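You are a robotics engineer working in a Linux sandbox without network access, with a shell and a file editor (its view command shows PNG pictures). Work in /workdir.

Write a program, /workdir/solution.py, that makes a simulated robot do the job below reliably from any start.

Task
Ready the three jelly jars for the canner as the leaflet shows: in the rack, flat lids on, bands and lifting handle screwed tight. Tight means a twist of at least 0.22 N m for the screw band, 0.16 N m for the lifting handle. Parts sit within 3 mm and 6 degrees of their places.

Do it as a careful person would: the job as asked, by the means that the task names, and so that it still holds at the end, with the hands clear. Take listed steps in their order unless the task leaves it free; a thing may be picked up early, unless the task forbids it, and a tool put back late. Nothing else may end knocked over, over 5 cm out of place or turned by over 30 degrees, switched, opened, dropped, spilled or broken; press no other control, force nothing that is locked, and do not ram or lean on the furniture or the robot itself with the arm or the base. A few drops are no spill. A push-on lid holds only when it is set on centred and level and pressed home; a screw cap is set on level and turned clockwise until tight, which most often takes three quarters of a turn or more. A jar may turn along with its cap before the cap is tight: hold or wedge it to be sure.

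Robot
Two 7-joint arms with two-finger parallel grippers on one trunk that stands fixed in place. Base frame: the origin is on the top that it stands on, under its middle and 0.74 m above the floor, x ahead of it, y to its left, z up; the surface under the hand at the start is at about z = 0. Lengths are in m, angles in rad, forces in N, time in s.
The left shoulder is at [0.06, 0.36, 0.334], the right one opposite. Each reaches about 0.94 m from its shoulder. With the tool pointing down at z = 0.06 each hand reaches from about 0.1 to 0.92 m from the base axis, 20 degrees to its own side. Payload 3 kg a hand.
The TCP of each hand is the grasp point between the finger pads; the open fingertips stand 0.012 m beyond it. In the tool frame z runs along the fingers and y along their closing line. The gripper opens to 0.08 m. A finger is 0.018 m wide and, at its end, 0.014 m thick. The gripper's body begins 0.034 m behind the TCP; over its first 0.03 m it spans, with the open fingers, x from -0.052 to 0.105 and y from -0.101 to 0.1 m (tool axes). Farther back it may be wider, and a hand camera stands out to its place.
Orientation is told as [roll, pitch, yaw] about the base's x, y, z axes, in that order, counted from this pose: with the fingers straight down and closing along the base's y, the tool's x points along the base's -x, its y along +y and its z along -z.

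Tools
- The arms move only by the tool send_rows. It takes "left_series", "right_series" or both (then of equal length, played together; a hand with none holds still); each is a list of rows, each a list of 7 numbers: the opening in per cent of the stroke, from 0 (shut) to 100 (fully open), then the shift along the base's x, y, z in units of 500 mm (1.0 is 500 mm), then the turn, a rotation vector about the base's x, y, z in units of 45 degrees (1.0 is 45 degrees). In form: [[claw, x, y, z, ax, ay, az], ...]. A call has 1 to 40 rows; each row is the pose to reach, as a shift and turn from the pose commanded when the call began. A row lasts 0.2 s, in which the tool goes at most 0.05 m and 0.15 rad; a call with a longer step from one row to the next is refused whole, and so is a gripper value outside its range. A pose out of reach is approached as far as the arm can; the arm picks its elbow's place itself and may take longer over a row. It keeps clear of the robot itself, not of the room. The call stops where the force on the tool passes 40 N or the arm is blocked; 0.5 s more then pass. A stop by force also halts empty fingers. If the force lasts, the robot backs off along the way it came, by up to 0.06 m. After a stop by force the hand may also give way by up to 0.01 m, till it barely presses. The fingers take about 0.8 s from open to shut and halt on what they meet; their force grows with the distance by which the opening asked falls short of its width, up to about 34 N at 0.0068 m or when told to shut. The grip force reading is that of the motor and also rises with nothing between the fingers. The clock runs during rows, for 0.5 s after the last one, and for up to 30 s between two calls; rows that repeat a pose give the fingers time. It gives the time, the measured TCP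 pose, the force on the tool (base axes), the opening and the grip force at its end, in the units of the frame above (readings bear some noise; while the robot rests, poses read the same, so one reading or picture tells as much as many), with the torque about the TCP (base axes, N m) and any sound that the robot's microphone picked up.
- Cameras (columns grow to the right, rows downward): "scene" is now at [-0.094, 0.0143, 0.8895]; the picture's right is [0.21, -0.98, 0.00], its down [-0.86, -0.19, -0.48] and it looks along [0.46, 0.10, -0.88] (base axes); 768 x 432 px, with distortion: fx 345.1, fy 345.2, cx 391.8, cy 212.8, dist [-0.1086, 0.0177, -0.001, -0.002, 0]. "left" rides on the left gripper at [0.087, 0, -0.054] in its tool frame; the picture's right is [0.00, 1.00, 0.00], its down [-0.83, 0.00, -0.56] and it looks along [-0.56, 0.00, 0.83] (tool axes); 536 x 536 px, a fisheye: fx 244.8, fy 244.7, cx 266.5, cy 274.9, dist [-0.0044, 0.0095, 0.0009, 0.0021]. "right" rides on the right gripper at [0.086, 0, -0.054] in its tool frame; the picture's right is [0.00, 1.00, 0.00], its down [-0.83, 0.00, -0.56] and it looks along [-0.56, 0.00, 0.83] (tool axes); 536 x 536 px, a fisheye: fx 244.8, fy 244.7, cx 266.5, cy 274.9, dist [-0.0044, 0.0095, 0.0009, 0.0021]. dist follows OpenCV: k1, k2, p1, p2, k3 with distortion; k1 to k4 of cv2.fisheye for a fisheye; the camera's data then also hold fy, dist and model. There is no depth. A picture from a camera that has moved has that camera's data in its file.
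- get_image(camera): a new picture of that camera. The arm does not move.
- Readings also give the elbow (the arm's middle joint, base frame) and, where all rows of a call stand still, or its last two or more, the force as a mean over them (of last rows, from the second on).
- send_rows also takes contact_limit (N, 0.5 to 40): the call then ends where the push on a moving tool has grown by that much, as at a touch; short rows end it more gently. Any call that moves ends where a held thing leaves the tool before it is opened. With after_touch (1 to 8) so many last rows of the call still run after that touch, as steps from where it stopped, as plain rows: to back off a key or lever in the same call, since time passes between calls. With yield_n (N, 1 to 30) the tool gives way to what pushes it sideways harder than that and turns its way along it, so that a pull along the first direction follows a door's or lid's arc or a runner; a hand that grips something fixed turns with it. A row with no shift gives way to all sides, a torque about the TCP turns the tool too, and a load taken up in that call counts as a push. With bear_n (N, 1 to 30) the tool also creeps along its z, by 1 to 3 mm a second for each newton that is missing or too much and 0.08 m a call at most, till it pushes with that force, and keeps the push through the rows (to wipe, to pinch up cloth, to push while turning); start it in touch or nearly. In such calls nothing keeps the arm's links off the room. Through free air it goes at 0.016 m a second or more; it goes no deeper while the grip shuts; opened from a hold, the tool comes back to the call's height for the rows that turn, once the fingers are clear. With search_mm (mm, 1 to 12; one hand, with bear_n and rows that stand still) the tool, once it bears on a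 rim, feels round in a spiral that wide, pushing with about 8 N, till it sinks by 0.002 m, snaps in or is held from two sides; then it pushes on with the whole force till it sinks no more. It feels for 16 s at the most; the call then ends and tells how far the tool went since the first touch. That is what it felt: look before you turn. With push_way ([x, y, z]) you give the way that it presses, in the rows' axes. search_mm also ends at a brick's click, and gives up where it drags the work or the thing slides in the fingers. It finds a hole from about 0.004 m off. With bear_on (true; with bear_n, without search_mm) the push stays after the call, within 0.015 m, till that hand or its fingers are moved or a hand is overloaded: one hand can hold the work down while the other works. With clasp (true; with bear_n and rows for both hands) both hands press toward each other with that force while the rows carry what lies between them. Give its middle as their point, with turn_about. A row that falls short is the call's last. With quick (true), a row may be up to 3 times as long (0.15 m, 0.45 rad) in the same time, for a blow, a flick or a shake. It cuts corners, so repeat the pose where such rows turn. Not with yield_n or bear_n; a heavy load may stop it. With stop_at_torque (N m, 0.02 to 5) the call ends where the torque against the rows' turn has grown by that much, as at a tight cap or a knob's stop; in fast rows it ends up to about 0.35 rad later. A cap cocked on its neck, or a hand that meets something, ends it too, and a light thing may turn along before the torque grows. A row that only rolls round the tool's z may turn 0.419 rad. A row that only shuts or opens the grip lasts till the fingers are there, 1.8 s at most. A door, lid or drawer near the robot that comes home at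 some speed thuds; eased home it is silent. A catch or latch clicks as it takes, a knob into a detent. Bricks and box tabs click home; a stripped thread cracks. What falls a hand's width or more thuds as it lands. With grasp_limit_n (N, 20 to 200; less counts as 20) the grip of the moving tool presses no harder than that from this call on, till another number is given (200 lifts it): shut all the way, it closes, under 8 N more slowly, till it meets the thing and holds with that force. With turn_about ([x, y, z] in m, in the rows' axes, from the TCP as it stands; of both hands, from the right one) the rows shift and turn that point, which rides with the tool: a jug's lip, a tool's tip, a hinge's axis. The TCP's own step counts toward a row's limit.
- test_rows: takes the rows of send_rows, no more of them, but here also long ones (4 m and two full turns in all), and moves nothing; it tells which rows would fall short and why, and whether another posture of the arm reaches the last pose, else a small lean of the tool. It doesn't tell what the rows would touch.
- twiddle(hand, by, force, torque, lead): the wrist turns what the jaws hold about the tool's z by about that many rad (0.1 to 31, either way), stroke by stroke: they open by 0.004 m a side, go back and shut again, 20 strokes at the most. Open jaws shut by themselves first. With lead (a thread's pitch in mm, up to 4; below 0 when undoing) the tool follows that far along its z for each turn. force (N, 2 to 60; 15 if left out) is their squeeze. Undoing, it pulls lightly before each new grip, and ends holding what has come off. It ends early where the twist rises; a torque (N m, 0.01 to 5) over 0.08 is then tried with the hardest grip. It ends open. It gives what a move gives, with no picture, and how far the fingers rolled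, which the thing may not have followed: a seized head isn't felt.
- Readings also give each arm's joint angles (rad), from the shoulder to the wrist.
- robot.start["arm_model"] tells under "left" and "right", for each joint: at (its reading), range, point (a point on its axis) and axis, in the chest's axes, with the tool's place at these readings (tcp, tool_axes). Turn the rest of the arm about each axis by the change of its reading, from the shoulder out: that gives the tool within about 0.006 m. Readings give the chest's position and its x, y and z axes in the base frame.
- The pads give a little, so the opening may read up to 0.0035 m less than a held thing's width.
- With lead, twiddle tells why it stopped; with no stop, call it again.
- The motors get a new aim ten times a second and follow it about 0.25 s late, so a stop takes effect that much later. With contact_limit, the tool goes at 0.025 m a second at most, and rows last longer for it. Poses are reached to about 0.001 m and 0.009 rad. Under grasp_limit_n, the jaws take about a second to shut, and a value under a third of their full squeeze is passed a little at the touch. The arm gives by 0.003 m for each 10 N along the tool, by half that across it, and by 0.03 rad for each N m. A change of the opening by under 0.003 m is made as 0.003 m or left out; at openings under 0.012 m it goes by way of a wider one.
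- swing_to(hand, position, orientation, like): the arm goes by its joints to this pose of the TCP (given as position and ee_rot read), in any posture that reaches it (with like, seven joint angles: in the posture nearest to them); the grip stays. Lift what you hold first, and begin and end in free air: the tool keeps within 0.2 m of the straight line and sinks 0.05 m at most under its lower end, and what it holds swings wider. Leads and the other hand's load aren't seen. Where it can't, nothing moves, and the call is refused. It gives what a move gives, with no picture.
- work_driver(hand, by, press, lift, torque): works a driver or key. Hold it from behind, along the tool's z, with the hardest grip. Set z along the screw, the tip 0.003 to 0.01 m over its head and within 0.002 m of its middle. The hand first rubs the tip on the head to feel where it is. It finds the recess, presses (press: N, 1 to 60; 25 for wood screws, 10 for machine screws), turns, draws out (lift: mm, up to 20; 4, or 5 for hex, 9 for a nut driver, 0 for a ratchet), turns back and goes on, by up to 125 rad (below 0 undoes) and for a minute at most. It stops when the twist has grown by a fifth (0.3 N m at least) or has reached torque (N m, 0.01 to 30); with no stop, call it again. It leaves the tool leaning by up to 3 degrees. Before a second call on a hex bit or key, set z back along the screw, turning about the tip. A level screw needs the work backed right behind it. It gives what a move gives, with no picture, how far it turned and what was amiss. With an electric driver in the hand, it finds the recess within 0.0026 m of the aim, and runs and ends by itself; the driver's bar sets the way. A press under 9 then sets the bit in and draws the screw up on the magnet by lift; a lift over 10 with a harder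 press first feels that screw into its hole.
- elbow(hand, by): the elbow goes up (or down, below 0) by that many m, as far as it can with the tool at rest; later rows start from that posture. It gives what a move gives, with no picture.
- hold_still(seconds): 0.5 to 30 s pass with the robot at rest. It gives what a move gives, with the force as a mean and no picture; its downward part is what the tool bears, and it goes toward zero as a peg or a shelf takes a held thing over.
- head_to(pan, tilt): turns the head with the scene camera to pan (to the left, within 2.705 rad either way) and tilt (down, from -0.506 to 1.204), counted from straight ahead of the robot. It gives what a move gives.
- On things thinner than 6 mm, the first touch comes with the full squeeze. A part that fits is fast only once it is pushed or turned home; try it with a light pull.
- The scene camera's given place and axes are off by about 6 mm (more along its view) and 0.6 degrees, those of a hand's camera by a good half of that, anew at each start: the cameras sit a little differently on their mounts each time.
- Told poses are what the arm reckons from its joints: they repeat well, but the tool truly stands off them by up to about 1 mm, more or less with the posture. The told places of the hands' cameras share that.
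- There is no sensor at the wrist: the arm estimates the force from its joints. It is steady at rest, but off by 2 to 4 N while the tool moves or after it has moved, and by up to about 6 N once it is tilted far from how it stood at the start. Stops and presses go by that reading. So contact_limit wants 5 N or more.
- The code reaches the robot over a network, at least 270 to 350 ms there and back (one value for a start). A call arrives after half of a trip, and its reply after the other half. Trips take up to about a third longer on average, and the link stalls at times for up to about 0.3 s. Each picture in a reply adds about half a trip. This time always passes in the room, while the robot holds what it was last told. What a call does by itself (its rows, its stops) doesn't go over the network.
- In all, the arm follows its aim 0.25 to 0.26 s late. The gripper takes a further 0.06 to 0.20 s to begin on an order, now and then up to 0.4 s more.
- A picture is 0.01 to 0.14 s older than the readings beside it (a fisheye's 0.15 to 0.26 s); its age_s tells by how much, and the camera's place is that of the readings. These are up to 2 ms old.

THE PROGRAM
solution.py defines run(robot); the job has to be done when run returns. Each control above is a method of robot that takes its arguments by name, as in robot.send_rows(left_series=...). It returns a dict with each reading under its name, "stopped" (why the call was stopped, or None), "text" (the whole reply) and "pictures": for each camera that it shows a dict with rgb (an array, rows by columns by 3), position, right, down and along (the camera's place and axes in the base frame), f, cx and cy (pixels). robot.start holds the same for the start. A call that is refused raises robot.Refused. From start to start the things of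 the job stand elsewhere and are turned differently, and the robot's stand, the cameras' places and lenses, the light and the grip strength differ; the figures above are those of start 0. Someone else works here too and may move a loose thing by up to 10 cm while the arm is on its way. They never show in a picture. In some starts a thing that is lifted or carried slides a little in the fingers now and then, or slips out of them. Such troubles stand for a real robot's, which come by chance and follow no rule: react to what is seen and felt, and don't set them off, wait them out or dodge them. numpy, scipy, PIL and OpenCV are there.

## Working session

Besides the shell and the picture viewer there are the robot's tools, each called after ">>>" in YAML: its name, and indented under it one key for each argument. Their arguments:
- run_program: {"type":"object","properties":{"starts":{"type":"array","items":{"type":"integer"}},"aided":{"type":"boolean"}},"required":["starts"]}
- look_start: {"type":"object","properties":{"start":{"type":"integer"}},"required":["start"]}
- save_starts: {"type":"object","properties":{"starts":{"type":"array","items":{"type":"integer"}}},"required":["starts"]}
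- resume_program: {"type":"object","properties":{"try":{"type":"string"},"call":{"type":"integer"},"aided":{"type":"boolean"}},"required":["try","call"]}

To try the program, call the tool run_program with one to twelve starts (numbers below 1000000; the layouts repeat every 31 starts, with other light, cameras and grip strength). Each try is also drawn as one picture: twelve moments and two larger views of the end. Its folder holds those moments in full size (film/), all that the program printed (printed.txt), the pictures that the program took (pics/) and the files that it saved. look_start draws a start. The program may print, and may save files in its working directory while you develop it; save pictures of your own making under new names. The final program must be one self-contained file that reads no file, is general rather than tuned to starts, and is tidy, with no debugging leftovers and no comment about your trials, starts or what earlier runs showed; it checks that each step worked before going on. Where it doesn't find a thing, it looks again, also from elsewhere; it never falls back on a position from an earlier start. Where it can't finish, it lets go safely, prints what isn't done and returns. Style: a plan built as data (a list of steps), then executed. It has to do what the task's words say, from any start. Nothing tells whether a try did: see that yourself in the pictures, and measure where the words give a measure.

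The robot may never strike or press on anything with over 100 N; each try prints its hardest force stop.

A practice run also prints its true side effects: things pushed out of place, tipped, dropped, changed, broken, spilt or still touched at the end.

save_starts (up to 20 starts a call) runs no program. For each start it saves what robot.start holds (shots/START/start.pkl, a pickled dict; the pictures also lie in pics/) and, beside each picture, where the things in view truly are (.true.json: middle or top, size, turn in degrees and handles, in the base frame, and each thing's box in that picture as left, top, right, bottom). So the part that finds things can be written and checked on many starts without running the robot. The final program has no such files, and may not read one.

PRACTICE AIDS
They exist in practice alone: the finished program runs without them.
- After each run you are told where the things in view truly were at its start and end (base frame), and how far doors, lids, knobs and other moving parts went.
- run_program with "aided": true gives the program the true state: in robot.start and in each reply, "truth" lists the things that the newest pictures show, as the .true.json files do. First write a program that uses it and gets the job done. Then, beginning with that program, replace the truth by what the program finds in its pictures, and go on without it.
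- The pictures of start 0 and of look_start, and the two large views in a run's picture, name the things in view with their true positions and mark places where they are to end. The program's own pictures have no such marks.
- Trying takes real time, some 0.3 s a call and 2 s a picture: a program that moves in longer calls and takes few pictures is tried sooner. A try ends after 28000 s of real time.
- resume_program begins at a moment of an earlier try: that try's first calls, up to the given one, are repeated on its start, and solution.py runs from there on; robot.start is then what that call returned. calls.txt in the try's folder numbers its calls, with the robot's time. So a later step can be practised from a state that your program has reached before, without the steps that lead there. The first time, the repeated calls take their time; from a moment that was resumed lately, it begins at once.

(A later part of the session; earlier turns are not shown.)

```bash
cd /workdir; sed -n 420,600p dev/src/60_job.py; cat dev/src/05_const.py dev/src/devlog.py
```

```text
    def release(self, hand, thing):
        """Eases off and opens. The rack has followed the hand."""
        world = self.world
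        hand.press(0.0)
        world.move_rack(shifted(world.rack, (hand.pose[:3, 3] - thing.middle) * (1.0, 1.0, 0.0)))
        thing.pose[2, 3] = world.height(thing.kind, thing.place)
        hand.set_fingers(thing.kind.width(thing.kind.from_above) + 0.014)

    def room_to_screw(self, hand, thing, sense, least):
        """How far the hand can turn on. It grips anew if that is too little, or if the pads have slid down."""
        slid = self.world.height(thing.kind, thing.place) + thing.kind.thread.grip - hand.pose[2, 3]
        if hand.room_to_roll(sense) < least or slid > 0.004:
            self.release(hand, thing)
            hand.roll(-sense * hand.room_to_roll(-sense), 0.4)
            self.close_on(hand, thing)
        room = hand.room_to_roll(sense)
        if room < least:
            raise Trouble(f"there is no room to turn the {thing.kind.name}")
        return room

    def run_along(self, hand, thing, by):
        """One quick stroke under a light press. Tells whether the thing went up or down as its thread should take it."""
        world, place, sense = self.world, thing.place, np.sign(by)
        room = self.room_to_screw(hand, thing, sense, min(abs(by) + 1.0, 1.4))
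        hand.bear(12.0)
        height, due = hand.pose[2, 3], world.height(thing.kind, place)
        world.turned[place] += hand.roll(sense * min(room, abs(by)), 0.35, bear_n=12.0, stop_at_torque=0.35)
        check_turn(hand, world.turned[place])  # dev
        due -= world.height(thing.kind, place)
        return due < 0.002 or height - hand.pose[2, 3] > 0.4 * due

    def bear_down_and_turn(self, hand, thing, by, **options):
        """A slow turn under a press that keeps the jar or the rack from turning along. Tells whether it was stopped."""
        for share in (1.08, 1.03, 0.98):
            self.room_to_screw(hand, thing, 1.0, by)
            force = min(thing.kind.thread.press, share * hand.squeeze)
            hand.press(force)
            if hand.push > force - 4.0:
                break
        self.world.turned[thing.place] += hand.roll(-0.03, 0.05) + hand.roll(by, 0.05, **options)
        check_turn(hand, self.world.turned[thing.place])  # dev
        return bool(hand.stopped)

    def screw_down(self, hand, thing):
        """Runs the thread down and turns on till the twist has stopped the hand twice running, then a little more.
        Gives what is amiss, if anything."""
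        turned, place, thread = self.world.turned, thing.place, thing.kind.thread
        for _ in range(16):
            if turned[place] < thread.turn - 0.3:
                follows = self.run_along(hand, thing, thread.turn - 0.2 - turned[place])
                if not follows or hand.stopped and turned[place] < thread.turn - 1.0 and all(
                        self.bear_down_and_turn(hand, thing, 0.3, stop_at_torque=0.2) for _ in range(3)):
                    self.turn_back(hand, thing)
                    return "bound before it was home"
        for _ in range(8):
            if all(self.bear_down_and_turn(hand, thing, 0.3, stop_at_torque=0.2) for _ in range(2)):
                if not self.bear_down_and_turn(hand, thing, thread.beyond + max(thread.turn - turned[place], 0.0)):
                    return None
        return "does not come tight"

    def turn_back(self, hand, thing):
        """Undoes a thread till it sits loose and level again."""
        turned, place = self.world.turned, thing.place
        for _ in range(8):
            if turned[place] > -0.5:
                self.run_along(hand, thing, -1.0 - turned[place])
        turned[place] = 0.0

    def tighten(self, kind, place):
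        """Step: the band or handle is screwed tight, and is seen to sit in its place."""
        world, thing = self.world, self.world.placed(kind, place)
        world.doubts = [thing.middle]
        moves = [move for hand in self.hands for move in self.screwing_moves(hand, thing)]
        if not moves:
            raise Trouble(f"there is no room to turn the {kind.name}")
        hand = self.approach(min(moves, key=lambda move: move.cost + 2.0 * (move.hand is not self.hand)))
        if not world.still_placed(thing, [hand.look()]):
            raise Trouble(f"the {kind.name} does not sit in its place")
        self.close_on(hand, thing)
        amiss = self.screw_down(hand, thing)
        self.release(hand, thing)
        hand.rise(0.07)
        if amiss:
            raise Trouble(f"the {kind.name} {amiss}")
        world.tight[place] = True
        if not world.still_placed(thing, [hand.look()]):
            raise Trouble(f"the {kind.name} does not show in its place")
        world.doubts = []

    # ---- carrying out the plan

    def is_done(self, step):
        thing = self.world.placed(step.kind, step.place)
        return thing is not None and (self.world.tight[step.place] or step.action is not Job.tighten)

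    def clear_hands(self):
        """After a failure: an empty hand gets clear of things, and one that still holds something sets it down."""
        for hand in self.hands:
            if not hand.held and not hand.parked:
                if hand.opening == 0.0 and hand.width > 0.008:
                    hand.set_fingers(min(hand.width + 0.014, STROKE))
                if clearance(carry(hand.pose, hand.outline()), hand.surroundings()) < 0.02:
                    hand.withdraw(backed(hand.pose, 0.04))
                hand.rise(0.01)
        for hand in self.hands:
            if hand.held:
                self.use(hand).rise(0.01)
                self.set_down(hand)

    def next_step(self, plan):
        """The first step that is not done, after looking at whatever is in doubt; None if all is seen to be done."""
        world = self.world
        if world.leaflet is None:
            self.survey()
        if world.doubts or any(hand.held for hand in self.hands):
            self.clear_hands()
        while world.doubts:
            spot = world.doubts[0]
            world.doubts = [other for other in world.doubts if np.linalg.norm((other - spot)[:2]) > 0.1]
            self.look_again(spot)
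        if all(map(self.is_done, plan)):
            world.review_rack(self.overview(world.rack[:3, 3], 0.3))
        return next((step for step in plan if not self.is_done(step)), None)

    def carry_out(self, plan):
        """Works through the plan. Gives the steps that are not done."""
        for hand in self.hands:
            hand.rise(max(0.37 - hand.pose[2, 3], 0.0))
            hand.rest = hand.q
        attempts = 0
        while attempts < MOST_ATTEMPTS and max(hand.clock for hand in self.hands) < MOST_SECONDS:
            attempts += 1
            try:
                step = self.next_step(plan)
                if step is None:
                    break
                log("STEP", step.words)  # dev
                step.action(self, step.kind, step.place)
                if self.is_done(step):
                    attempts, self.variety = 0, 0.0
            except self.failures as trouble:
                print("Trying again:", trouble)
                log("TROUBLE", trouble, "" if isinstance(trouble, Trouble) else __import__("traceback").format_exc())  # dev
                self.variety = 0.4 * attempts
        for finish in (self.clear_hands, self.hand.park, self.hand.other.park):
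            try:
                finish()
            except self.failures as trouble:
                print("While clearing the hands:", trouble)
        return [step for step in plan if not self.is_done(step)]


# --------------------------------------------------------------------------- the plan

Step = namedtuple("Step", "action kind place words")

MOST_ATTEMPTS, MOST_SECONDS = 7, 2400.0
MOST_SECONDS = 1400.0  # dev
PLAN = (
    [Step(Job.put, JAR, cup, f"jar {cup + 1} into the rack") for cup in range(3)]
    + [Step(Job.put, LID, cup, f"flat lid onto jar {cup + 1}") for cup in range(3)]
    + [step for cup in range(3) for step in (Step(Job.put, BAND, cup, f"screw band onto jar {cup + 1}"),
                                             Step(Job.tighten, BAND, cup, f"screw band of jar {cup + 1} tight"))]
    + [Step(Job.put, HANDLE, STUD, "lifting handle onto the stud"),
       Step(Job.tighten, HANDLE, STUD, "lifting handle tight")]
)


def run(robot):
    robot = Spy(robot)  # dev
    undone = Job(robot).carry_out(PLAN)
    print("Not done: " + "; ".join(step.words for step in undone) if undone else "The jars are ready for the canner.")
# --------------------------------------------------------------------------- sizes (m)

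STROKE = 0.08
ROW_SHIFT, ROW_TURN = 0.5, np.pi / 4.0
FELT_CHROMA = (-0.08, -0.33)
RACK_RADIUS, RACK_FLOOR, CUP_SPREAD, CUP_RIM, HOLE_SPREAD = 0.086, 0.003, 0.0522, 0.026, 0.0161
BOARD_TOP, PEDESTAL_TOP = 0.012, 0.027
CARRY_HEIGHT = 0.085
ARM_GIVE = 0.00033

import time, pickle, os
np.set_printoptions(precision=4, suppress=True, linewidth=220)
_LOG = []; _T = {'truth': None, 'n': 0, 'clock': 0.0}
def log(*a):
    if not _LOG: _LOG.append(open('log.txt', 'w', buffering=1) if '/runs/' in os.getcwd() else open('/tmp/log.txt', 'w', buffering=1))
    print(*[np.round(x, 4 if np.abs(x).max() < 1 else 1) if isinstance(x, (np.ndarray, np.floating)) and np.size(x) and np.size(x) != 7 else x for x in a], file=_LOG[0])
def log_reply(side, r):
    extra = [l[:260] for l in r["text"].split("\n") if not l.startswith(("left", "right", "chest", "head", "clock"))] if _T['n'] else ''
    log("  #%d" % _T['n'], side[0], r["clock"], r[side + "_position"], r[side + "_ee_rot"], "F", r[side + "_force"], "Tz", r[side + "_ft_torque"][2], "w", r[side + "_grip_width"], r[side + "_grip_force"], "q", np.round(r[side + "_joint angles"], 2).tolist(), extra or "")
def describe(g):
    a = g[:3, 2]
    return "(%.1f %.1f %.1f p%.1f r%.1f)" % (*(1000 * g[:3, 3]), np.degrees(np.arctan2(a[0], -a[2])), np.degrees(np.arcsin(a[1])))
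def nearest(name, p):
    T = [t for t in _T['truth'] or [] if t['name'].endswith(name.split()[0]) and 'centre' in t]
    return min(T, key=lambda t: np.linalg.norm(np.array(t['centre']) - p)) if T else None
def check(name, pose, tool=None):
    t = nearest(name, pose[:3, 3])
    if t:
        e = 1000 * (pose[:3, 3] - t['centre']) * ((1, 1, 0) if name == 'rack' else 1)
        if tool is not None: e = e @ tool[:3, :3]
        log("       ERR", name, np.round(e, 1), "tilt %.1f true %s" % (np.degrees(tilt_of(pose)), t['tilt']), t['centre'], t['yaw'])
def check_turn(hand, turned):
    p = hand.pose[:3, 3]
    log("     turned %.2f" % turned, [(n, t['centre'], t['yaw'], t['tilt']) for n in (('band', 'jar', 'rack') if p[2] < 0.1 else ('handle', 'rack')) for t in [nearest(n, p)] if t])
def keep_picture(hand, picture):
    with open('views.pkl' if '/runs/' in os.getcwd() else '/tmp/views.pkl', 'ab') as f:
        pickle.dump(dict(n=_T['n'], side=hand.side, tool=hand.pose, mount=hand.mount, width=hand.width, felt=hand.felt, truth=_T['truth'],
                         held=hand.held and hand.held.kind.name, grip=hand.grip, pic={k: v for k, v in picture.items() if k != 'rgb'}), f)
    log("  #%d picture" % _T['n'], hand.side)
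class Spy:
    def __init__(s, robot): s.robot, s.start, s.Refused = robot, robot.start, robot.Refused; _T['truth'] = robot.start.get('truth')
    def __getattr__(s, name):
        def call(**k):
            r = getattr(s.robot, name)(**k); _T['n'] += 1
            if r.get('clock', 0) > 1700 or _T['n'] > 1500: raise SystemExit('budget')
            if r.get('truth'): _T['truth'] = r['truth']
            return r
        return call
```

```bash
cd /workdir; cat dev/src/36_things.py dev/src/32_fit.py
```

```text
# --------------------------------------------------------------------------- the things and how they look

def leaning(tilt, count):
    """Axes that lean by tilt degrees, all round."""
    return list(ring(np.sin(np.radians(tilt)), np.cos(np.radians(tilt)), count))


class Area:
    """The part of the table that is searched: round a point, and not under the leaflet."""

    def __init__(self, middle, radius, leaflet, rack):
        self.middle, self.radius, self.leaflet, self.rack = middle, radius, leaflet, rack

    def holds(self, points):
        local = np.abs(carry(inverse(self.leaflet), points))
        return ((np.linalg.norm((points - self.middle)[..., :2], axis=-1) < self.radius) & (points[..., 0] > 0.09)
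                & ((local[..., 0] > LEAFLET.depth) | (local[..., 1] > LEAFLET.width)))

    def clear_of_rack(self, points):
        return (np.linalg.norm((points - self.rack[:3, 3])[..., :2], axis=-1) > RACK_RADIUS) | (points[..., 2] > 0.06)

    def sheet(self, height, step):
        return sheet(self.middle - self.radius - 0.04, self.middle + self.radius + 0.04, height, step)

    def peaks(self, score, points, count, apart, least):
        return peaks(score * self.holds(points), points, count, apart, least)


def grip_of(pitch, height):
    """The tool's pose on a thing: over its axis, leaned about the closing line."""
    return frame(np.multiply.outer(height, Z)) @ spin(Y, pitch) @ frame(axes=TOOL_DOWN)


# The height of a thing's middle when it is screwed home, the height above that at which it is gripped, the press (N)
# that keeps what is under it from turning along, the turn (rad) till it is home, and the further turn that tightens it.
Thread = namedtuple("Thread", "home grip press turn beyond")


class Kind:
    """A turned part: its frame lies in its middle, with z toward the end that belongs on top."""

    name, count = "", 3
    parts = ()                # the cylinders that make it up: radius, bottom, top
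    grips = ()                # heights of the grasp point above its middle, the best first
    spare_grips = ()          # more of them, good enough to move it to a better spot
    shorts = (0.0,)           # how far the grasp point may stay short of its axis, for the fingertips' sake
    pitches = (0, 0)          # the tool's lean (degrees) against its axis with which it can be put in place
    pitch_cost = 1.5
    handed = None             # the height of the grasp point when it is taken over from the other hand
    touch = None              # how far from its middle a fingertip presses to drag it, if it is flat
    rests = ()                # leans (degrees) with which it can be let go on the table, the best first
    seat = 0.0                # height of its middle as it is put in place
    way_in = 0.0              # how far above that it is still clear of everything
    play = 0.0                # how far off centre it may then be
    leeway = -0.007, 0.005    # how much lower or higher than planned the hand may end, as the thing may have slid in it
    search = 3.0              # how far (mm) it may feel round for its place
    asides = (0.0,) * 3       # how far aside each attempt to put it in place aims, as it may have pivoted in the hand
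    pecks = np.zeros((1, 3))  # the spots that each attempt tries, one after the other
    thread = None
    least_fit = 0.5
    pivots = (0.0,)           # heights about which it may be turned over and still look much the same
    contrast = None

    @property
    def bottom(self):
        return self.parts[0][1]

    @property
    def from_above(self):
        return grip_of(0.0, self.thread.grip)

    def solids(self, pose):
        return [Solid(pose @ frame((low + high) / 2.0 * Z), (radius, (high - low) / 2.0))
                for radius, low, high in self.parts]

    def points(self):
        return np.vstack([ring(radius, height, 12) for radius, low, high in self.parts
                          for height in np.linspace(low, high, int((high - low) / 0.02) + 2)])

    def width(self, tool):
        """What the fingers span with the tool at this pose in the thing's frame."""
        radius, low, high = min(self.parts, key=lambda part: max(part[1] - tool[2, 3], tool[2, 3] - part[2]))
        return high - low if abs(tool[2, 1]) > 0.7 else 2.0 * radius

    def holds(self, only_to_move):
        """The tool's poses on the thing in which the pads alone touch it, and a cost for each."""
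        heights = np.array(self.grips + (self.spare_grips if only_to_move else ()))
        pitches = np.arange(-176, 180, 8) if only_to_move else np.arange(self.pitches[0], self.pitches[1] + 1, 4)
        pitch, choice, short = grid(np.radians(pitches), np.arange(len(heights)), self.shorts).T
        tools = backed(grip_of(pitch, heights[choice.astype(int)]), short[:, None])
        costs = 4.0 * np.minimum(np.abs(pitch), 0.2) + self.pitch_cost * pitch ** 2 + 0.7 * choice + 2e4 * short ** 2
        fingers = carry(tools, np.array([hand_points(self.width(tool) + 0.004)[0] for tool in tools]))
        clear = clearance(fingers, self.solids(frame())) > 0.0015
        clear &= carry(inverse(tools), self.points())[..., 2].min(-1) > -0.031
        return tools[clear], costs[clear]

    def lowest(self, pose):
        return carry(pose, self.points())[..., 2].min(-1)

    def fit(self, views, poses, **options):
        """The best pose and its score; both ways round are tried."""
        found = best_fit(views, self, poses, **options)
        flipped = best_fit(views, self, [found[0] @ spin(X, np.pi, pivot * Z) for pivot in self.pivots], **options)
        log("     jar ways", self.name, found[1], tilt_of(found[0]), flipped[1], tilt_of(flipped[0]))  # dev
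        return max(found, flipped, key=lambda f: f[1] + 0.08 * f[0][2, 2])

    def settle(self, views, pose, hiders):
        """A thing that nearly stands on the table, a board or a pedestal does so exactly, if that fits as well."""
        level = min((0.0, BOARD_TOP, PEDESTAL_TOP), key=lambda top: abs(pose[2, 3] + self.bottom - top))
        standing = along((*pose[:2, 3], level - self.bottom), np.copysign(1.0, pose[2, 2]) * Z)
        tilt, off = np.degrees(angle_between(pose[:3, 2], standing[:3, 2])), abs(pose[2, 3] - standing[2, 3])
        if tilt > 16.0 or off > 0.007:
            return pose
        standing, score = fit(views, self, standing, (0.004, 0.002, 0.0015), sliding, hiders)
        return standing if tilt < 12.0 and off < 0.005 or score > agreement(views, self, pose, hiders) - 0.06 else pose


class Jar(Kind):
    name = "jar"
    parts = ((0.027, -0.031, 0.016), (0.0225, 0.016, 0.031))
    grips, spare_grips, pitches, rests = (0.012, 0.006), (0.0,), (-16, 16), (0, 8, 15, 90)
    handed = 0.012
    seat, way_in, play, asides = 0.034, 0.03, 0.012, (0.0, 0.003, -0.003)
    least_fit, pivots = 0.45, (-0.002,)
    jelly = ((0.0, -0.0275), (0.021, -0.0275), (0.024, -0.0245), (0.024, 0.0115), (0.0204, 0.018), (0.0204, 0.0235),
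             (0.0, 0.0235))
    contrast = staticmethod(step_of((0.65, -1.0, 0.3), 0.12))

    def outline(self, eye):
        """The jelly through the glass and, seen from above, its brighter top inside the mouth."""
        body = silhouette(self.jelly, eye)
        slant = np.degrees(angle_between(eye, Z))
        if slant > 60.0:
            return body
        near = circle_edge(0.0201, 0.031)[0] @ unit(eye * (1.0, 1.0, 0.0)) / 0.0201
        top = join(part_of(circle_edge(0.0204, 0.0235), near < 0.0), part_of(circle_edge(0.0201, 0.031), near > 0.35))
        return top if slant < 18.0 else join(top, part_of(body, body[0][:, 2] < 0.012))

    def guesses(self, views, area):
        points = np.array([area.sheet(height, 0.003) for height in (0.035, 0.06)])
        score = np.array([ring_mean(seen(views, "jelly", layer), 0.0, 0.024, 0.003) for layer in points])
        return [[along(spot * (1.0, 1.0, 0.85), axis) for axis in [Z] + leaning(25, 4) + leaning(90, 8)]
                for spot in area.peaks(score, points, 5, 0.045, 0.3)]


class Lid(Kind):
    name = "lid"
    parts = ((0.0245, -0.0025, 0.0025),)
    grips, spare_grips, pitches, rests = (0.0103,), (0.005, 0.0), (-8, 8), (0, 15, 30, 45)
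    handed, touch = 0.007, 0.008
    seat, way_in, play, leeway = 0.065, 0.008, 0.004, (-0.007, 0.003)

    @staticmethod
    def contrast(inner, outer):
        """Gold against anything else, or glare against something darker."""
        glare = ramp(inner[..., 1], 200.0, 245.0) * (inner - outer)[..., 1] / 50.0
        return np.maximum(step_of((0.15, 0.75, -1.6), 0.2)(inner, outer), glare)

    def outline(self, eye):
        return silhouette(((0.0, -0.0005), (0.0246, -0.0005), (0.0246, 0.002), (0.0, 0.002)), eye)

    def fit(self, views, poses, **options):
        return best_fit(views, self, poses, **options)

    def holds(self, only_to_move):
        """Where the hand has to lean over a lid that lies flat, the lower corners of the fingertips take it."""
        tools, costs = super().holds(only_to_move)
        pitch = np.radians([-32.0, -24.0, -16.0, 16.0, 24.0, 32.0])
        corners = grip_of(pitch, 0.0) @ frame(np.outer(np.sign(pitch), 0.0075 * X) - 0.0108 * Z)
        return np.vstack([tools, corners]), np.append(costs, 3.0 + 3.0 * np.abs(pitch))

    def guesses(self, views, area):
        points = np.array([area.sheet(height, 0.003) for height in (0.005, 0.017, 0.03, 0.048, 0.067)])
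        gold = [seen(views, "gold", layer) for layer in points]
        score = np.array([ring_mean(g, 0.0, 0.023, 0.003) - 2.0 * ring_mean(g, 0.028, 0.04, 0.003) for g in gold])
        return [[along(spot, axis) for axis in [Z] + leaning(25, 4)] for spot in area.peaks(score, points, 5, 0.04, 0.2)]


class Band(Kind):
    name = "band"
    parts = ((0.028, -0.0075, 0.0075),)
    grips, spare_grips, pitches, rests = (0.006, 0.009), (0.0,), (-8, 8), (0, 15, 30, 45, 90)
    handed, touch = 0.006, 0.018
    seat, way_in, play, leeway, asides = 0.068, 0.015, 0.008, (-0.007, 0.004), (0.0, 0.002, -0.002)
    thread = Thread(home=0.062, grip=0.008, press=30.0, turn=7.9, beyond=0.45)
    least_fit, pivots = 0.55, (0.0, 0.0068, -0.0068)
    contrast = staticmethod(step_of((-0.3, 0.0, 1.0), 0.15))

    def outline(self, eye):
        """The flange's two edges or, from below, the skirt's end and as much of the flange's hole as shows."""
        hole = circle_edge(0.0183, 0.0068, -1.0, 36)
        if eye[2] > 0.0:
            return join(circle_edge(0.0274, 0.0068), hole)
        at_end = hole[0] + (eye - hole[0]) * 0.014 / (0.0068 - eye[2])
        return join(circle_edge(0.0274, -0.0068), part_of(hole, np.hypot(*at_end[:, :2].T) < 0.025))

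    def guesses(self, views, area):
        points = np.array([area.sheet(height, 0.002) for height in (0.015, 0.027, 0.042, 0.058, 0.075)])
        grey = [seen(views, "grey", layer) for layer in points]
        score = np.array([ring_mean(g, 0.018, 0.027, 0.002) - 0.5 * ring_mean(g, 0.0, 0.012, 0.002)
                          - ring_mean(g, 0.033, 0.04, 0.002) for g in grey])
        return [[along(spot - 0.007 * axis, axis) for axis in [Z] + leaning(20, 6)]
                for spot in area.peaks(score, points, 6, 0.035, 0.15)]


class BandOnJar(Band):
    """Over the rack, a band's rim differs from what is behind it in little more than brightness."""

    least_fit = 0.65

    @staticmethod
    def contrast(inner, outer):
        return np.maximum(Band.contrast(inner, outer), 0.7 * any_step(inner, outer))


class Handle(Kind):
    name, count = "handle", 1
    parts = ((0.0065, -0.06, 0.038), (0.017, 0.038, 0.06))
    grips, spare_grips, pitches, rests = (0.049,), (0.02, 0.0, -0.02, -0.04, -0.052), (-88, 8), (85,)
    shorts, pitch_cost = (0.0, 0.005, 0.008), 5.0
    seat, way_in, play, leeway = 0.076, 0.016, 0.01, (-0.0026, 0.005)
    search, pecks = 0.0, np.vstack([np.zeros(3), ring(0.0026, 0.0, 6)])
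    thread = Thread(home=0.072, grip=0.05, press=18.0, turn=25.05, beyond=0.15)
    least_fit = 0.45
    shape = ((0.0, -0.06), (0.006, -0.06), (0.006, 0.038), (0.013, 0.0381), (0.0165, 0.042), (0.0165, 0.056),
             (0.013, 0.06), (0.0, 0.06))
    contrast = staticmethod(any_step)

    def outline(self, eye):
        return silhouette(self.shape, eye)

    def holds(self, only_to_move):
        """To draw it out of a corner, the fingertips may also span the knob's length, just above the tube."""
        tools, costs = super().holds(only_to_move)
        if not only_to_move:
            return tools, costs
        ends = backed(grip_of(np.pi / 2.0, self.grips[0]), 0.0205) @ spin(Z, np.radians([-90.0, 90.0]))
        return np.vstack([tools, ends]), np.append(costs, (9.0, 9.0))

    def likeness(self, views, poses):
        """How much the colours at each pose are those of a dark knob on a lighter metal tube."""
        knob = carry(poses, np.vstack([ring(0.009, height, 8) for height in (0.044, 0.049, 0.054)]))
        tube = carry(poses, np.linspace(-0.055, 0.03, 10)[:, None] * Z)
        darker = seen(views, "light", tube).mean(-1) - seen(views, "light", knob).mean(-1)
        metal = 1.0 - seen(views, "felt", tube).mean(-1)
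        return ramp(seen(views, "dark", knob).mean(-1), 0.4, 0.85) * ramp(metal, 0.2, 0.7) * ramp(darker, -0.1, 0.3)

    def guesses(self, views, area):
        found = []
        for height, axes in ((0.024, leaning(81, 90)), (0.088, leaning(85, 90)), (0.121, [Z])):
            points = area.sheet(height, 0.003)
            dark = seen(views, "dark", points)
            knobs = ring_mean(dark, 0.0, 0.013, 0.003) - 0.5 * ring_mean(dark, 0.024, 0.034, 0.003)
            for knob in area.peaks(knobs * area.clear_of_rack(points), points, 6 if height < 0.05 else 2, 0.025, 0.35):
                poses = np.array([along(knob - 0.049 * axis, axis) for axis in axes])
                tubes = [seen(views, "plain", carry(poses, np.linspace(-0.055, 0.03, 10)[:, None] * Z)
                              + aside * np.cross(Z, axes)[:, None]).mean(-1) for aside in (0.0, -0.014, 0.014)]
                score = self.likeness(views, poses) * (0.3 + tubes[0] - 0.4 * (tubes[1] + tubes[2]))
                if score.max() > 0.05:
                    found.append([shifted(poses[np.argmax(score)], rise * Z) for rise in (0.0, -0.006, 0.006)])
        return found

    def fit(self, views, poses, **options):
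        pose, score = best_fit(views, self, poses, **options)
        return pose, score * self.likeness(views, pose)


JAR, LID, BAND, HANDLE = KINDS = Jar(), Lid(), Band(), Handle()
LOOK_IN_PLACE = {JAR: JAR, LID: LID, BAND: BandOnJar(), HANDLE: HANDLE}


# --------------------------------------------------------------------------- fitting outlines

def circle_edge(radius, height, facing=1.0, count=48):
    """Points of a circle about z, with the way (out or in) in which the seen surface ends."""
    return ring(radius, height, count), ring(facing, 0.0, count)


def join(*edges):
    return tuple(np.vstack(part) for part in zip(*edges))


def part_of(edge, keep):
    return edge[0][keep], edge[1][keep]


def silhouette(profile, eye, spacing=0.003):
    """Outline of a turned shape (radius and height, from the bottom up) as seen from a point."""
    profile = np.asarray(profile, float)
    start, end = profile[:-1], profile[1:]
    normal = unit((end - start)[:, ::-1] * (1.0, -1.0))
    cosine = (np.sum(normal * start, 1) - normal[:, 1] * eye[2]) / (normal[:, 0] * np.hypot(*eye[:2]) + 1e-12)
    limit = np.arccos(np.clip(cosine, -1.0, 1.0))
    share = lambda length: (np.arange(round(length / spacing)) + 0.5)[:, None] / max(round(length / spacing), 1)
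    rows = []
    for k in range(len(start)):
        if abs(cosine[k]) < 1.0:
            a, b = np.r_[start[k], limit[k], normal[k]], np.r_[end[k], limit[k], normal[k]]
            rows.append(a + share(np.linalg.norm(b - a)) * (b - a))
        if k:
            a, b = np.r_[start[k], limit[k - 1], normal[k - 1]], np.r_[start[k], limit[k], normal[k]]
            rows.append(a + share(start[k, 0] * abs(limit[k] - limit[k - 1])) * (b - a))
    rows = np.vstack(rows)
    radius, height, angle, out, up = np.vstack([rows, rows * (1, 1, -1, 1, 1)]).T
    way = np.stack([np.cos(angle + np.arctan2(eye[1], eye[0])), np.sin(angle + np.arctan2(eye[1], eye[0])), 0 * angle], -1)
    points, rough = way * radius[:, None] + height[:, None] * Z, way * out[:, None] + up[:, None] * Z
    sight, around = unit(eye - points), np.cross(Z, way)
    across = np.cross(around, sight)
    on_face = np.abs(np.sum(rough * sight, 1)) < 1e-6
    normals = unit(np.where(on_face[:, None], rough, across * np.sign(np.sum(across * rough, 1))[:, None]))
    ray = points[:, None] + sight[:, None] * np.linspace(-0.05, 0.05, 26)[:, None]
    inside = np.hypot(ray[..., 0], ray[..., 1]) < np.interp(ray[..., 2], profile[:, 1], profile[:, 0]) - 0.0005
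    return points[~inside.any(1)], normals[~inside.any(1)]


def hidden(points, eye, solids):
    """Which points lie behind one of the solids."""
    if not len(points):
        return np.zeros(0, bool)
    depth = np.linspace(0.0, 1.0, 25)[1:, None] ** 2
    return clearance(points[:, None] + (eye - points)[:, None] * depth, solids, most=0.002) < 0.0


def free_motions(pose, shifts=(X, Y, Z), turns=None):
    """The small motions that a fit may use, about the pose's own origin; it may tip unless told otherwise."""
    turns = pose[:3, :2].T if turns is None else turns
    return np.array([[*way, 0, 0, 0] for way in shifts] + [[0, 0, 0, *(25.0 * np.asarray(way))] for way in turns], float)


def sliding(pose):
    return free_motions(pose, (X, Y), ())


def tipping(pose):
    return free_motions(pose, (X, Y))


def moved(pose, change):
    return frame(pose[:3, 3] + change[:3], nudge(change)[:3, :3] @ pose[:3, :3])


def find_edges(view, shape, pose, reach, hiders):
    """For the outline points that a view shows: points, pixels, pixel normals, offsets to edges, strengths."""
    points, normals = shape.outline(carry(inverse(pose), [view.eye])[0])
    points, normals = carry(pose, points), normals @ pose[:3, :3].T
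    keep = (sample(view.free, view.project(points)) > 0.5) & ~hidden(points, view.eye, hiders)
    points, normals = points[keep], normals[keep]
    pixels = view.project(points)
    across = unit(view.project(points + 1e-4 * normals) - pixels)
    span = max(reach * view.focal[0] / np.linalg.norm(pose[:3, 3] - view.eye), 1.5)
    offsets = np.arange(-np.ceil(span) - 1.5, np.ceil(span) + 2.0, 0.5)
    line = sample(view.rgb, pixels[:, None] + offsets[:, None] * across[:, None])
    strength, offsets = shape.contrast(line[:, :-4], line[:, 4:]), offsets[2:-2]
    crest = (strength[:, 1:-1] >= strength[:, :-2]) & (strength[:, 1:-1] > strength[:, 2:])
    worth = np.maximum(strength[:, 1:-1], 0.0) ** 0.5 * crest * np.exp(-0.7 * (offsets[1:-1] / span) ** 2)
    rows, best = np.arange(len(points)), np.argmax(worth, 1) + 1
    before, top, after = (strength[rows, best + k] for k in (-1, 0, 1))
    fine = np.clip(0.25 * (before - after) / np.minimum(before - 2.0 * top + after, -1e-9), -0.25, 0.25)
    return points, pixels, across, offsets[best] + fine, np.clip(top, 0.0, 1.0) * (worth[rows, best - 1] > 0.0)


def fit(views, shape, pose, reaches=(0.008, 0.005, 0.003, 0.002, 0.0015), motions=free_motions, hiders=()):
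    """Moves a shape onto the edges in the views. Gives its pose and the share of its outline that fits."""
    for reach in reaches:
        ways, slopes, offsets, weights = motions(pose), [], [], []
        for view in views:
            points, pixels, across, offset, strength = find_edges(view, shape, pose, reach, hiders)
            steps = ways[:, None, :3] + np.cross(ways[:, None, 3:], points - pose[:3, 3])
            slopes.append(np.sum((view.project(points + 1e-5 * steps) - pixels) * across, -1).T / 1e-5)
            offsets.append(offset)
            weights.append(strength)
        slopes, offsets, weights = np.vstack(slopes), np.concatenate(offsets), np.concatenate(weights)
        change = np.zeros(len(ways))
        for slack in 250.0 * reach * np.array([3.0, 2.0, 1.5, 1.2, 1.2]):
            weight = weights / (1.0 + ((offsets - slopes @ change) / max(slack, 0.6)) ** 2)
            normal = (slopes.T * weight) @ slopes + np.eye(len(ways)) / 0.002 ** 2
            change = np.linalg.solve(normal, (slopes.T * weight) @ offsets)
        pose = moved(pose, change @ ways)
    return pose, agreement(views, shape, pose, hiders)


def agreement(views, shape, pose, hiders=()):
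    """The share of a shape's outline that lies on edges, which glare may swell; low where little of it shows."""
    total, count = 0.0, 0
    for view in views:
        offsets, strengths = find_edges(view, shape, pose, 0.0015, hiders)[3:]
        total += max(strengths @ np.exp(-0.5 * ((offsets - swell) / 0.9) ** 2) for swell in (0.0, 0.5, 1.0))
        count += len(offsets)
    return total / max(count, 25)


def best_fit(views, shape, poses, keep=3, **options):
    """The best fit from several first guesses."""
    rough = sorted((fit(views, shape, pose, (0.009, 0.006, 0.004), **options) for pose in poses), key=lambda f: -f[1])
    return max((fit(views, shape, pose, (0.004, 0.003, 0.002, 0.0015), **options) for pose, _ in rough[:keep]),
               key=lambda f: f[1])


def slide_onto(views, shape, pose, hiders=()):
    """Fits a shape that can only have slid sideways, from farther off if it doesn't fit well nearby."""
    near = fit(views, shape, pose, (0.005, 0.003, 0.002, 0.0015), sliding, hiders)
    if near[1] > 0.7:
        return near
    wide = best_fit(views, shape, shifted(pose, ring(0.007, 0.0, 6)), motions=sliding, hiders=hiders)
    return wide if wide[1] > near[1] + 0.08 else near


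def step_of(weights, full, floor=12.0):
    """Contrast: how far a mix of red, green and blue falls from inside to outside, against the brightness."""
    return lambda inner, outer: (inner - outer) @ np.float32(weights) / (full * ((inner + outer).mean(-1) / 2.0 + floor))


def any_step(inner, outer):
    """Contrast of any change in brightness or, counting more, in colour."""
    change = np.log((inner + 8.0) / (outer + 8.0))
    light = change.mean(-1)
    return np.sqrt(np.minimum(light ** 2, 0.05 + 0.1 * light ** 2) + 8.0 * np.var(change, -1)) / 0.2
```

```bash
cd /workdir; cat dev/src/40_world.py; cat dev/x_flip.py; cat dev/lg.sh; cat dev/rv.py
```

```text
# --------------------------------------------------------------------------- what stands on the table

TABLE = block((-1.0, -2.0, -1.0), (2.0, 2.0, 0.0))
TRAVEL_FLOOR = block((-1.0, -2.0, -1.0), (2.0, 2.0, CARRY_HEIGHT - 0.005))
MAST = capsule(np.zeros(3), np.array([-0.1, 0.0, 0.9]), 0.06)
TRUNK = swollen([MAST], 0.1)
STUD = 3


class Trouble(Exception):
    """A step did not work out as planned."""


class Thing:
    """One jar, lid, band or handle; place is its cup, or the stud, once it is there."""

    def __init__(self, kind, pose, views, score):
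        self.kind, self.pose, self.views, self.score = kind, pose, views, score
        self.place = None

    @property
    def middle(self):
        return self.pose[:3, 3]


class World:
    """Everything that the pictures have shown so far; doubts are the spots where things may have changed since."""

    def __init__(self, scene):
        self.rack = frame(spot_rack([scene])[0])
        self.far = self.left = 0.0
        self.measure_table([scene])
        self.boards, self.leaflet, self.pedestals = {}, None, []
        self.things, self.doubts = [], []
        self.turned, self.tight = [0.0] * (STUD + 1), [False] * (STUD + 1)

    def measure_table(self, views):
        self.far = table_edge(views, self.rack, X, self.rack[0, 3] + 0.34)
        self.left = table_edge(views, self.rack, Y, max(self.rack[1, 3] + 0.4, 0.5))

    def measure_fixtures(self, views):
        """Finds the boards and the leaflet; tells whether all of them showed."""
        low, high = (0.05, self.rack[1, 3] - 0.6), (self.far, self.left)
        boards = {board: board.find(views, low, high) for board in (JAR_BOARD, LID_BOARD)}
        leaflet, score = LEAFLET.find(views, self.rack)
        log("fixtures", [(p[:2, 3], s) for p, s in boards.values()], leaflet[:2, 3], score)  # dev
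        if min(score, *(found[1] for found in boards.values())) < 0.25:
            return False
        self.boards, self.leaflet = {board: found[0] for board, found in boards.items()}, leaflet
        return True

    def room(self):
        """The walls at the table's far and left edges, with the window sill and the breaker box."""
        far, left = self.far, self.left
        return [MAST, block((far, -2.0, 0.0), (far + 1.0, 2.0, 2.0)),
                block((far - 0.05, -2.0, 0.2), (far + 1.0, left - 0.7, 2.0)),
                block((-1.0, left, 0.0), (2.0, left + 1.0, 2.0)),
                block((far - 0.58, left - 0.085, 0.47), (far - 0.24, left + 1.0, 2.0)),
                block((far - 0.56, left - 0.115, 0.65), (far - 0.49, left + 1.0, 0.82))]

    def ground(self):
        return [TABLE] + [board.solids(pose)[0] for board, pose in self.boards.items()]

    def standing(self, without=()):
        """What stands on the table; until that is known, the room that it may take up."""
        if self.leaflet is None:
            return [block((0.1, -2.0, 0.0), (2.0, 2.0, 0.125)), block((self.rack[0, 3] + 0.2, -2.0, 0.0), (2.0, 2.0, 0.27))]
        solids = RACK.solids(self.rack) + LEAFLET.solids(self.leaflet) + self.pedestals
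        solids += [solid for board, pose in self.boards.items() for solid in board.solids(pose)[1:]]
        return solids + [solid for thing in self.things if thing not in without for solid in thing.kind.solids(thing.pose)]

    def solids(self, without=()):
        return self.ground() + self.room() + self.standing(without)

    # ---- the rack and what is in it

    def placed(self, kind, place):
        return next((thing for thing in self.things if thing.kind is kind and thing.place == place), None)

    def loose(self, kind):
        return [thing for thing in self.things if thing.kind is kind and thing.place is None]

    def stack(self, place):
        return [thing for kind in KINDS for thing in [self.placed(kind, place)] if thing]

    def seat(self, kind, place):
        """Where a thing's middle belongs as it is put in place."""
        below = [thing for thing in self.stack(place) if KINDS.index(thing.kind) < KINDS.index(kind)]
        spot = below[-1].middle if below else carry(self.rack, np.vstack([CUPS, np.zeros(3)]))[place]
        return np.array([*spot[:2], kind.seat])

    def height(self, kind, place):
        """How high a placed thing's middle is, by how far it has been screwed down."""
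        thread = kind.thread
        return np.interp(self.turned[place], (0.0, thread.turn), (kind.seat, thread.home)) if thread else kind.seat

    def move_rack(self, pose):
        for thing in self.things:
            if thing.place is not None:
                thing.pose = pose @ inverse(self.rack) @ thing.pose
        self.rack = pose

    def cup_colours(self, views, racks, cup):
        """How much of a cup's mouth shows jelly, and how much a lid, for each pose of the rack."""
        return [seen(views, name, carry(racks, CUPS[cup] + ring(0.015, height, 16))).mean(-1)
                for name, height in (("jelly", 0.0545), ("gold", 0.064))]

    def locate_rack(self, views):
        """Finds the rack again by its rim, and its turn by what its cups hold; tells whether it shows."""
        before = self.rack
        for wide in (False, True):
            if wide:
                middle = spot_rack(views, before[:3, 3] - 0.24, before[:3, 3] + 0.24)[0]
                self.move_rack(frame(middle, before[:3, :3]))
            pose, score = fit(views, RACK, self.rack, motions=sliding, hiders=self.standing())
            log("     rack rim", (pose[:2, 3] - before[:2, 3]) * 1000, score)  # dev
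            if score > 0.4:
                break
        else:
            self.move_rack(before)
            return False
        turns = np.radians(np.arange(-60.0, 60.0, 1.0))
        poses, score = pose @ spin(Z, turns), -0.7 * np.abs(turns)
        for cup in range(3):
            if self.placed(JAR, cup):
                score += np.maximum(*self.cup_colours(views, poses, cup))
            else:
                light = [seen(views, "light", carry(poses, (HOLES[cup][:, None] + ring(radius, 0.0, 4)).reshape(-1, 3)))
                         for radius in (0.0015, 0.0055)]
                score += np.clip(3.0 * (light[1] - light[0]) * (np.minimum(*light) > 0.0), -1.0, 1.0).mean(-1)
        log("     rack turn", np.degrees(turns[np.argmax(score)]), score.max())  # dev
        pose = poses[np.argmax(score)]
        empty = [cup for cup in range(3) if not self.placed(JAR, cup)]
        self.move_rack(fit_holes(views, pose, empty) if empty else pose)
        check("rack", self.rack)  # dev
        return True

    def hiders_of(self, thing):
        """What may hide part of a placed thing."""
        own = [other for other in self.stack(thing.place) if KINDS.index(other.kind) <= KINDS.index(thing.kind)]
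        return RACK.solids(self.rack)[2:] + [
            solid for other in self.things if other not in own for solid in other.kind.solids(other.pose)]

    def locate_stack(self, views, cup):
        """Finds the top of what stands in a cup exactly; tells whether it is there."""
        stack = self.stack(cup)
        top, look = stack[-1], LOOK_IN_PLACE[stack[-1].kind]
        pose, score = slide_onto(views, look, top.pose, self.hiders_of(top))
        log("     stack", cup, top.kind.name, (pose[:2, 3] - top.middle[:2]) * 1000, score)  # dev
        check(top.kind.name, pose)  # dev
        if score < 0.8 * look.least_fit:
            return False
        for thing in stack:
            thing.pose = frame((*pose[:2, 3], thing.middle[2]))
        return True

    def locate_place(self, views, place):
        """Finds an empty cup, the stud, or the top of what stands in a cup; tells whether the views show it."""
        if not self.stack(place):
            return self.locate_rack(views)
        return self.locate_stack(views, place) or self.locate_rack(views) and self.locate_stack(views, place)

    def still_placed(self, thing, views):
        """Whether the views show a placed thing sitting level on what is under it; its place is made exact."""
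        kind, look, hiders = thing.kind, LOOK_IN_PLACE[thing.kind], self.hiders_of(thing)
        level, score = slide_onto(views, look, thing.pose, hiders)
        tipped, tipped_score = fit(views, look, level, (0.004, 0.003, 0.002, 0.0015), tipping, hiders)
        off = level[:2, 3] - self.seat(kind, thing.place)[:2]
        log("     placed?", kind.name, "off", off * 1000, "moved", (level[:2, 3] - thing.middle[:2]) * 1000, "score %.2f tipped %.2f tilt %.1f" % (score, tipped_score, np.degrees(tilt_of(tipped))))  # dev
        check(kind.name, level)  # dev
        askew = tilt_of(tipped) > np.radians(5.5) and tipped_score > score + 0.12
        if askew or score < 0.8 * look.least_fit or np.linalg.norm(off) > kind.play:
            return False
        for each in self.stack(thing.place) if kind is BAND else [thing]:
            each.pose = frame((*level[:2, 3], each.middle[2]))
        return True

    def review_rack(self, views):
        """Whatever no longer shows in its place is no longer counted as being there."""
        if not self.locate_rack(views):
            raise Trouble("the rack does not show")
        for cup in range(3):
            jelly, gold = self.cup_colours(views, self.rack, cup)
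            log("     cup", cup, jelly, gold)  # dev
            for thing in self.stack(cup)[::-1]:
                lidded = gold > 0.5 * jelly + 0.15
                shows = {JAR: jelly + gold > 0.3, LID: lidded}.get(thing.kind, True)
                if shows and (thing.kind is JAR and lidded or self.locate_stack(views, cup) or thing.kind is not BAND):
                    break
                self.things.remove(thing)
        for handle in self.stack(STUD):
            if not self.still_placed(handle, views):
                self.things.remove(handle)

    def in_the_way(self, kind, place):
        """The loose things that lie on a place or close by it."""
        column = self.seat(kind, place) + np.linspace(kind.bottom, 0.1, 12)[:, None] * Z
        return [thing for thing in self.things if thing.place is None
                and clearance(column, thing.kind.solids(thing.pose)) < kind.parts[0][0] + 0.006]

    def adopt(self, thing, views):
        """Counts a thing as placed if it sits level where one of its kind belongs next."""
        kind, pose = thing.kind, thing.pose
        for place in [STUD] if kind is HANDLE else range(3):
            off = thing.middle - self.seat(kind, place)
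            if len(self.stack(place)) == KINDS.index(kind) % STUD and np.linalg.norm(off) < 0.015 and tilt_of(pose) < 0.3:
                thing.place, thing.pose = place, frame((*pose[:2, 3], self.height(kind, place)))
                if self.still_placed(thing, views):
                    return
                thing.place, thing.pose = None, pose

    # ---- loose things

    def refine(self, thing, view):
        """Makes a loose thing's pose exact by a close view."""
        kind, views = thing.kind, thing.views[-4:] + [view]
        hiders = self.hiders() + [
            solid for other in self.things if other is not thing for solid in other.kind.solids(other.pose)]
        near = slide_onto([view], kind, thing.pose, hiders)[0]
        pose = kind.settle(views, best_fit(views, kind, [thing.pose, near], hiders=hiders)[0], hiders)
        exact, score = fit([view], kind, pose, (0.003, 0.002, 0.0015), sliding, hiders)
        log("     near", kind.name, (near[:2, 3] - thing.middle[:2]) * 1000, (pose[:3, 3] - thing.middle) * 1000, (exact - pose)[:2, 3] * 1000, "%.2f" % score)  # dev
        if score < 0.75 * kind.least_fit or np.linalg.norm(exact - pose) > 0.003:
            raise Trouble(f"the {kind.name} is not where it was seen")
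        thing.pose, thing.views = exact, views
        check(kind.name, thing.pose)  # dev

    def hiders(self):
        return LEAFLET.solids(self.leaflet) + [solid for board, pose in self.boards.items() for solid in board.solids(pose)]

    def unmoved(self, thing, views):
        pose, score = fit(views, thing.kind, thing.pose, (0.005, 0.003, 0.002), sliding, self.hiders())
        return score > thing.kind.least_fit and np.linalg.norm(pose[:3, 3] - thing.middle) < 0.003

    def search(self, views, middle, radius):
        """Brings what is known of the loose things round a point up to date; one at that point is measured anew."""
        area, hiders = Area(middle, radius, self.leaflet, self.rack), self.hiders()
        old = [thing for thing in self.things if thing.place is None and area.holds(thing.middle[None])[0]
               and not (np.linalg.norm((thing.middle - middle)[:2]) > 0.03 and self.unmoved(thing, views))]
        self.things = [thing for thing in self.things if thing not in old]
        for kind in KINDS:
            guesses = kind.guesses(views, area) + [[thing.pose] for thing in old if thing.kind is kind]
            for pose, score in sorted((kind.fit(views, poses, hiders=hiders) for poses in guesses), key=lambda f: -f[1]):
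                rivals = [thing for thing in self.things if thing.kind is kind]
                apart = min((np.linalg.norm(thing.middle - pose[:3, 3]) for thing in rivals), default=1.0)
                log("   found", kind.name, pose[:3, 3], "tilt %.0f" % np.degrees(tilt_of(pose)), "%.2f" % score, "apart %.3f" % apart)  # dev
                if score < kind.least_fit or apart < 0.025:
                    continue
                pose = kind.settle(views, pose, hiders)
                if clearance(carry(pose, kind.points()), LEAFLET.solids(self.leaflet) + [TABLE]) < -0.007:
                    continue
                if len(rivals) == kind.count:
                    weakest = min(rivals, key=lambda thing: thing.score + (thing.place is not None))
                    if weakest.place is not None or score < weakest.score + 0.03:
                        continue
                    self.things.remove(weakest)
                thing = Thing(kind, pose, views, score)
                self.things.append(thing)
                self.adopt(thing, views)
                check(kind.name, thing.pose)  # dev
        for lid in self.loose(LID):
            if abs(lid.middle[2] + LID.bottom - PEDESTAL_TOP) < 1e-4 and clearance(lid.middle[None], self.pedestals) > 0.01:
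                self.pedestals.append(Solid(frame(lid.middle * (1.0, 1.0, 0.0)), (0.017, PEDESTAL_TOP - 0.001)))

    def free_spots(self, views, without=()):
        """Points of bare felt, each with the room that it has round it."""
        spots = grid(np.arange(0.16, 0.56, 0.035), self.rack[1, 3] + np.arange(-0.49, 0.5, 0.035), (0.0,))
        bare = seen(views, "felt", spots[:, None] + np.vstack([ring(0.02, 0.0, 6), ring(0.045, 0.0, 12)])).mean(-1)
        room = clearance(spots[:, None] + 0.008 * Z, self.solids(without)[1:], most=0.12)
        return spots[(bare > 0.85) & (room > 0.05)], room[(bare > 0.85) & (room > 0.05)]




def run(robot):
    robot = Spy(robot)
    job = Job(robot); world = job.world
    for hand in job.hands:
        hand.rise(max(0.37 - hand.pose[2, 3], 0.0)); hand.rest = hand.q
    job.survey()
    _refine = World.refine
    for kind in (LID, BAND):
        try:
            thing = min(world.loose(kind), key=lambda t: tilt_of(t.pose) + abs(t.middle[0] - 0.37))
            log("STEP flip", kind.name)
            move = job.plan_grasp(thing, None); assert job.take(thing, move)
            hand = move.hand; hand.grip = hand.grip @ FLIP; thing.pose = thing.pose @ FLIP
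            down(job)
            spot = thing.middle.copy()
            log("STEP look", kind.name)
            job.overview(spot * (1, 1, 0), 0.4)
            job.look_again(spot)
            t = nearest(kind.name, spot); log("TRUE", t['centre'], t['tilt']); print(kind.name, "after first turn", t['centre'], t['tilt'])
            world.things = [x for x in world.things if not (x.kind is kind and np.linalg.norm(x.middle - t['centre']) < 0.03)]
            thing = Thing(kind, along((*t['centre'][:2], -kind.bottom), -Z if t['tilt'] > 90 else Z), [], 1.0); world.things.append(thing)
            World.refine = lambda *a: None
            log("STEP back", kind.name)
            move = job.plan_grasp(thing, None); assert job.take(thing, move)
            World.refine = _refine
            down(job)
            job.look_again(thing.middle.copy())
            t = nearest(kind.name, thing.middle); log("TRUE", t['centre'], t['tilt']); print(kind.name, "after second turn", t['centre'], t['tilt'])
        except Exception as trouble:
            World.refine = _refine
            print("TROUBLE", kind.name, trouble); log("TROUBLE", __import__("traceback").format_exc())
            for hand in job.hands:
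                if hand.held: hand.held = None; hand.set_fingers(STROKE)
            job.clear_hands()


def down(job):
    for k in range(3):
        try:
            job.variety = 0.4 * k
            return job.clear_hands()
        except Trouble as trouble:
            print("again", trouble); log("TROUBLE", trouble)
#!/bin/bash
# lg.sh run from to [width] : compact log
sed -n "$2,$3p" /workdir/runs/$1/log.txt | grep -v "option\|jar ways\| picture \|screwing" | sed 's/; the commanded pose is now the measured one//; s/ (the readings are from after the stop)//; s/, /,/g; s/  */ /g; s/\([^0-9]\)0\./\1./g' | cut -c1-${4:-200}
"""views of a run"""
import sys,glob,pickle,os; sys.path.insert(0,'/workdir/dev')
import numpy as np, cv2
from PIL import Image
def metas(run):
    d='/workdir/runs/'+run; M=[]
    with open(d+'/views.pkl','rb') as f:
        while True:
            try: M.append(pickle.load(f))
            except EOFError: break
    P=[p for p in sorted(glob.glob(d+'/pics/*.png'),key=lambda p:int(os.path.basename(p).split('_')[0])) if 'scene' not in p and not os.path.basename(p).startswith('000')]
    assert len(P)==len(M),(len(P),len(M))
    for m,p in zip(M,P): m['file']=p
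    return {m['n']:m for m in M}
def view(L,m,mount=None,felt=None):
    pic=dict(m['pic'],rgb=np.array(Image.open(m['file']).convert('RGB')))
    return L.View(pic,m['tool']@(m['mount'] if mount is None else mount),m['tool'],m['width'],m['felt'] if felt is None else felt)
def crop(L,v,p,half=0.06,size=360,marks=(),gamma=0.8):
    c=v.project(np.array([p]))[0]; r=half*v.focal[0]/np.linalg.norm(np.array(p)-v.eye); s=size/(2*r)
    A=np.float32([[s,0,size/2-s*c[0]],[0,s,size/2-s*c[1]]])
    im=cv2.warpAffine(np.clip(v.rgb,0,255),A,(size,size),flags=cv2.INTER_CUBIC); im=(255*np.clip(im/255,0,1)**gamma).astype(np.uint8)
    for (kind,pose),col in zip(marks,[(255,0,0),(0,255,255),(255,0,255)]):
        pts=L.carry(pose,kind.outline(L.carry(L.inverse(pose),[v.eye])[0])[0])
        for u in v.project(pts)@A[:,:2].T+A[:,2]: cv2.circle(im,(int(round(u[0])),int(round(u[1]))),1,col,-1)
    return im
def save(ims,cols,out='/workdir/dev/a.png'):
    ims=list(ims)+[np.zeros_like(ims[0])]*(-len(ims)%cols)
    Image.fromarray(np.vstack([np.hstack(ims[i:i+cols]) for i in range(0,len(ims),cols)])).save(out)
def true(m,name,p=None):
    T=[t for t in m['truth'] if t['name'].endswith(name)]
    return T if p is None else min(T,key=lambda t:np.linalg.norm(np.array(t['centre'])-p))
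```

```bash
cd /workdir; grep -n "STEP\|TROUBLE\|TRUE\|Trouble" runs/032_start73/log.txt | cut -c1-200; echo; grep -n "STEP\|TROUBLE\|TRUE\|Trouble" runs/032_start68/log.txt | cut -c1-200; echo; grep -n "STEP\|TROUBLE\|TRUE\|Trouble" runs/032_start81/log.txt | cut -c1-200
```

```text
125:STEP flip lid
138:TROUBLE Traceback (most recent call last):
146:    raise Trouble(f"the {kind.name} is not where it was seen")
147:<run_path>.Trouble: the lid is not where it was seen
150:STEP flip band
170:TROUBLE there is no room to turn the band over
172:TROUBLE there is no room to turn the band over
174:TROUBLE there is no room to turn the band over
175:STEP look band
220:TRUE [0.282, -0.355, 0.02] 0
221:STEP back band
222:TROUBLE Traceback (most recent call last):

123:STEP flip lid
175:STEP look lid
213:TRUE [0.546, -0.09, 0.002] 180
214:STEP back lid
230:TROUBLE Traceback (most recent call last):
241:    raise Trouble(f"the fingers did not close on the {kind.name}")
242:<run_path>.Trouble: the fingers did not close on the lid
246:STEP flip band
302:STEP look band
355:TRUE [0.44, 0.086, 0.008] 180
356:STEP back band
382:TROUBLE the band is no longer between the fingers
420:TRUE [0.436, 0.11, 0.008] 180

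125:STEP flip lid
181:STEP look lid
225:TRUE [0.547, -0.125, 0.002] 180
226:STEP back lid
241:TROUBLE Traceback (most recent call last):
252:    raise Trouble(f"the fingers did not close on the {kind.name}")
253:<run_path>.Trouble: the fingers did not close on the lid
257:STEP flip band
314:STEP look band
367:TRUE [0.475, 0.085, 0.008] 180
368:STEP back band
444:TRUE [0.37, 0.68, 0.008] 0
```

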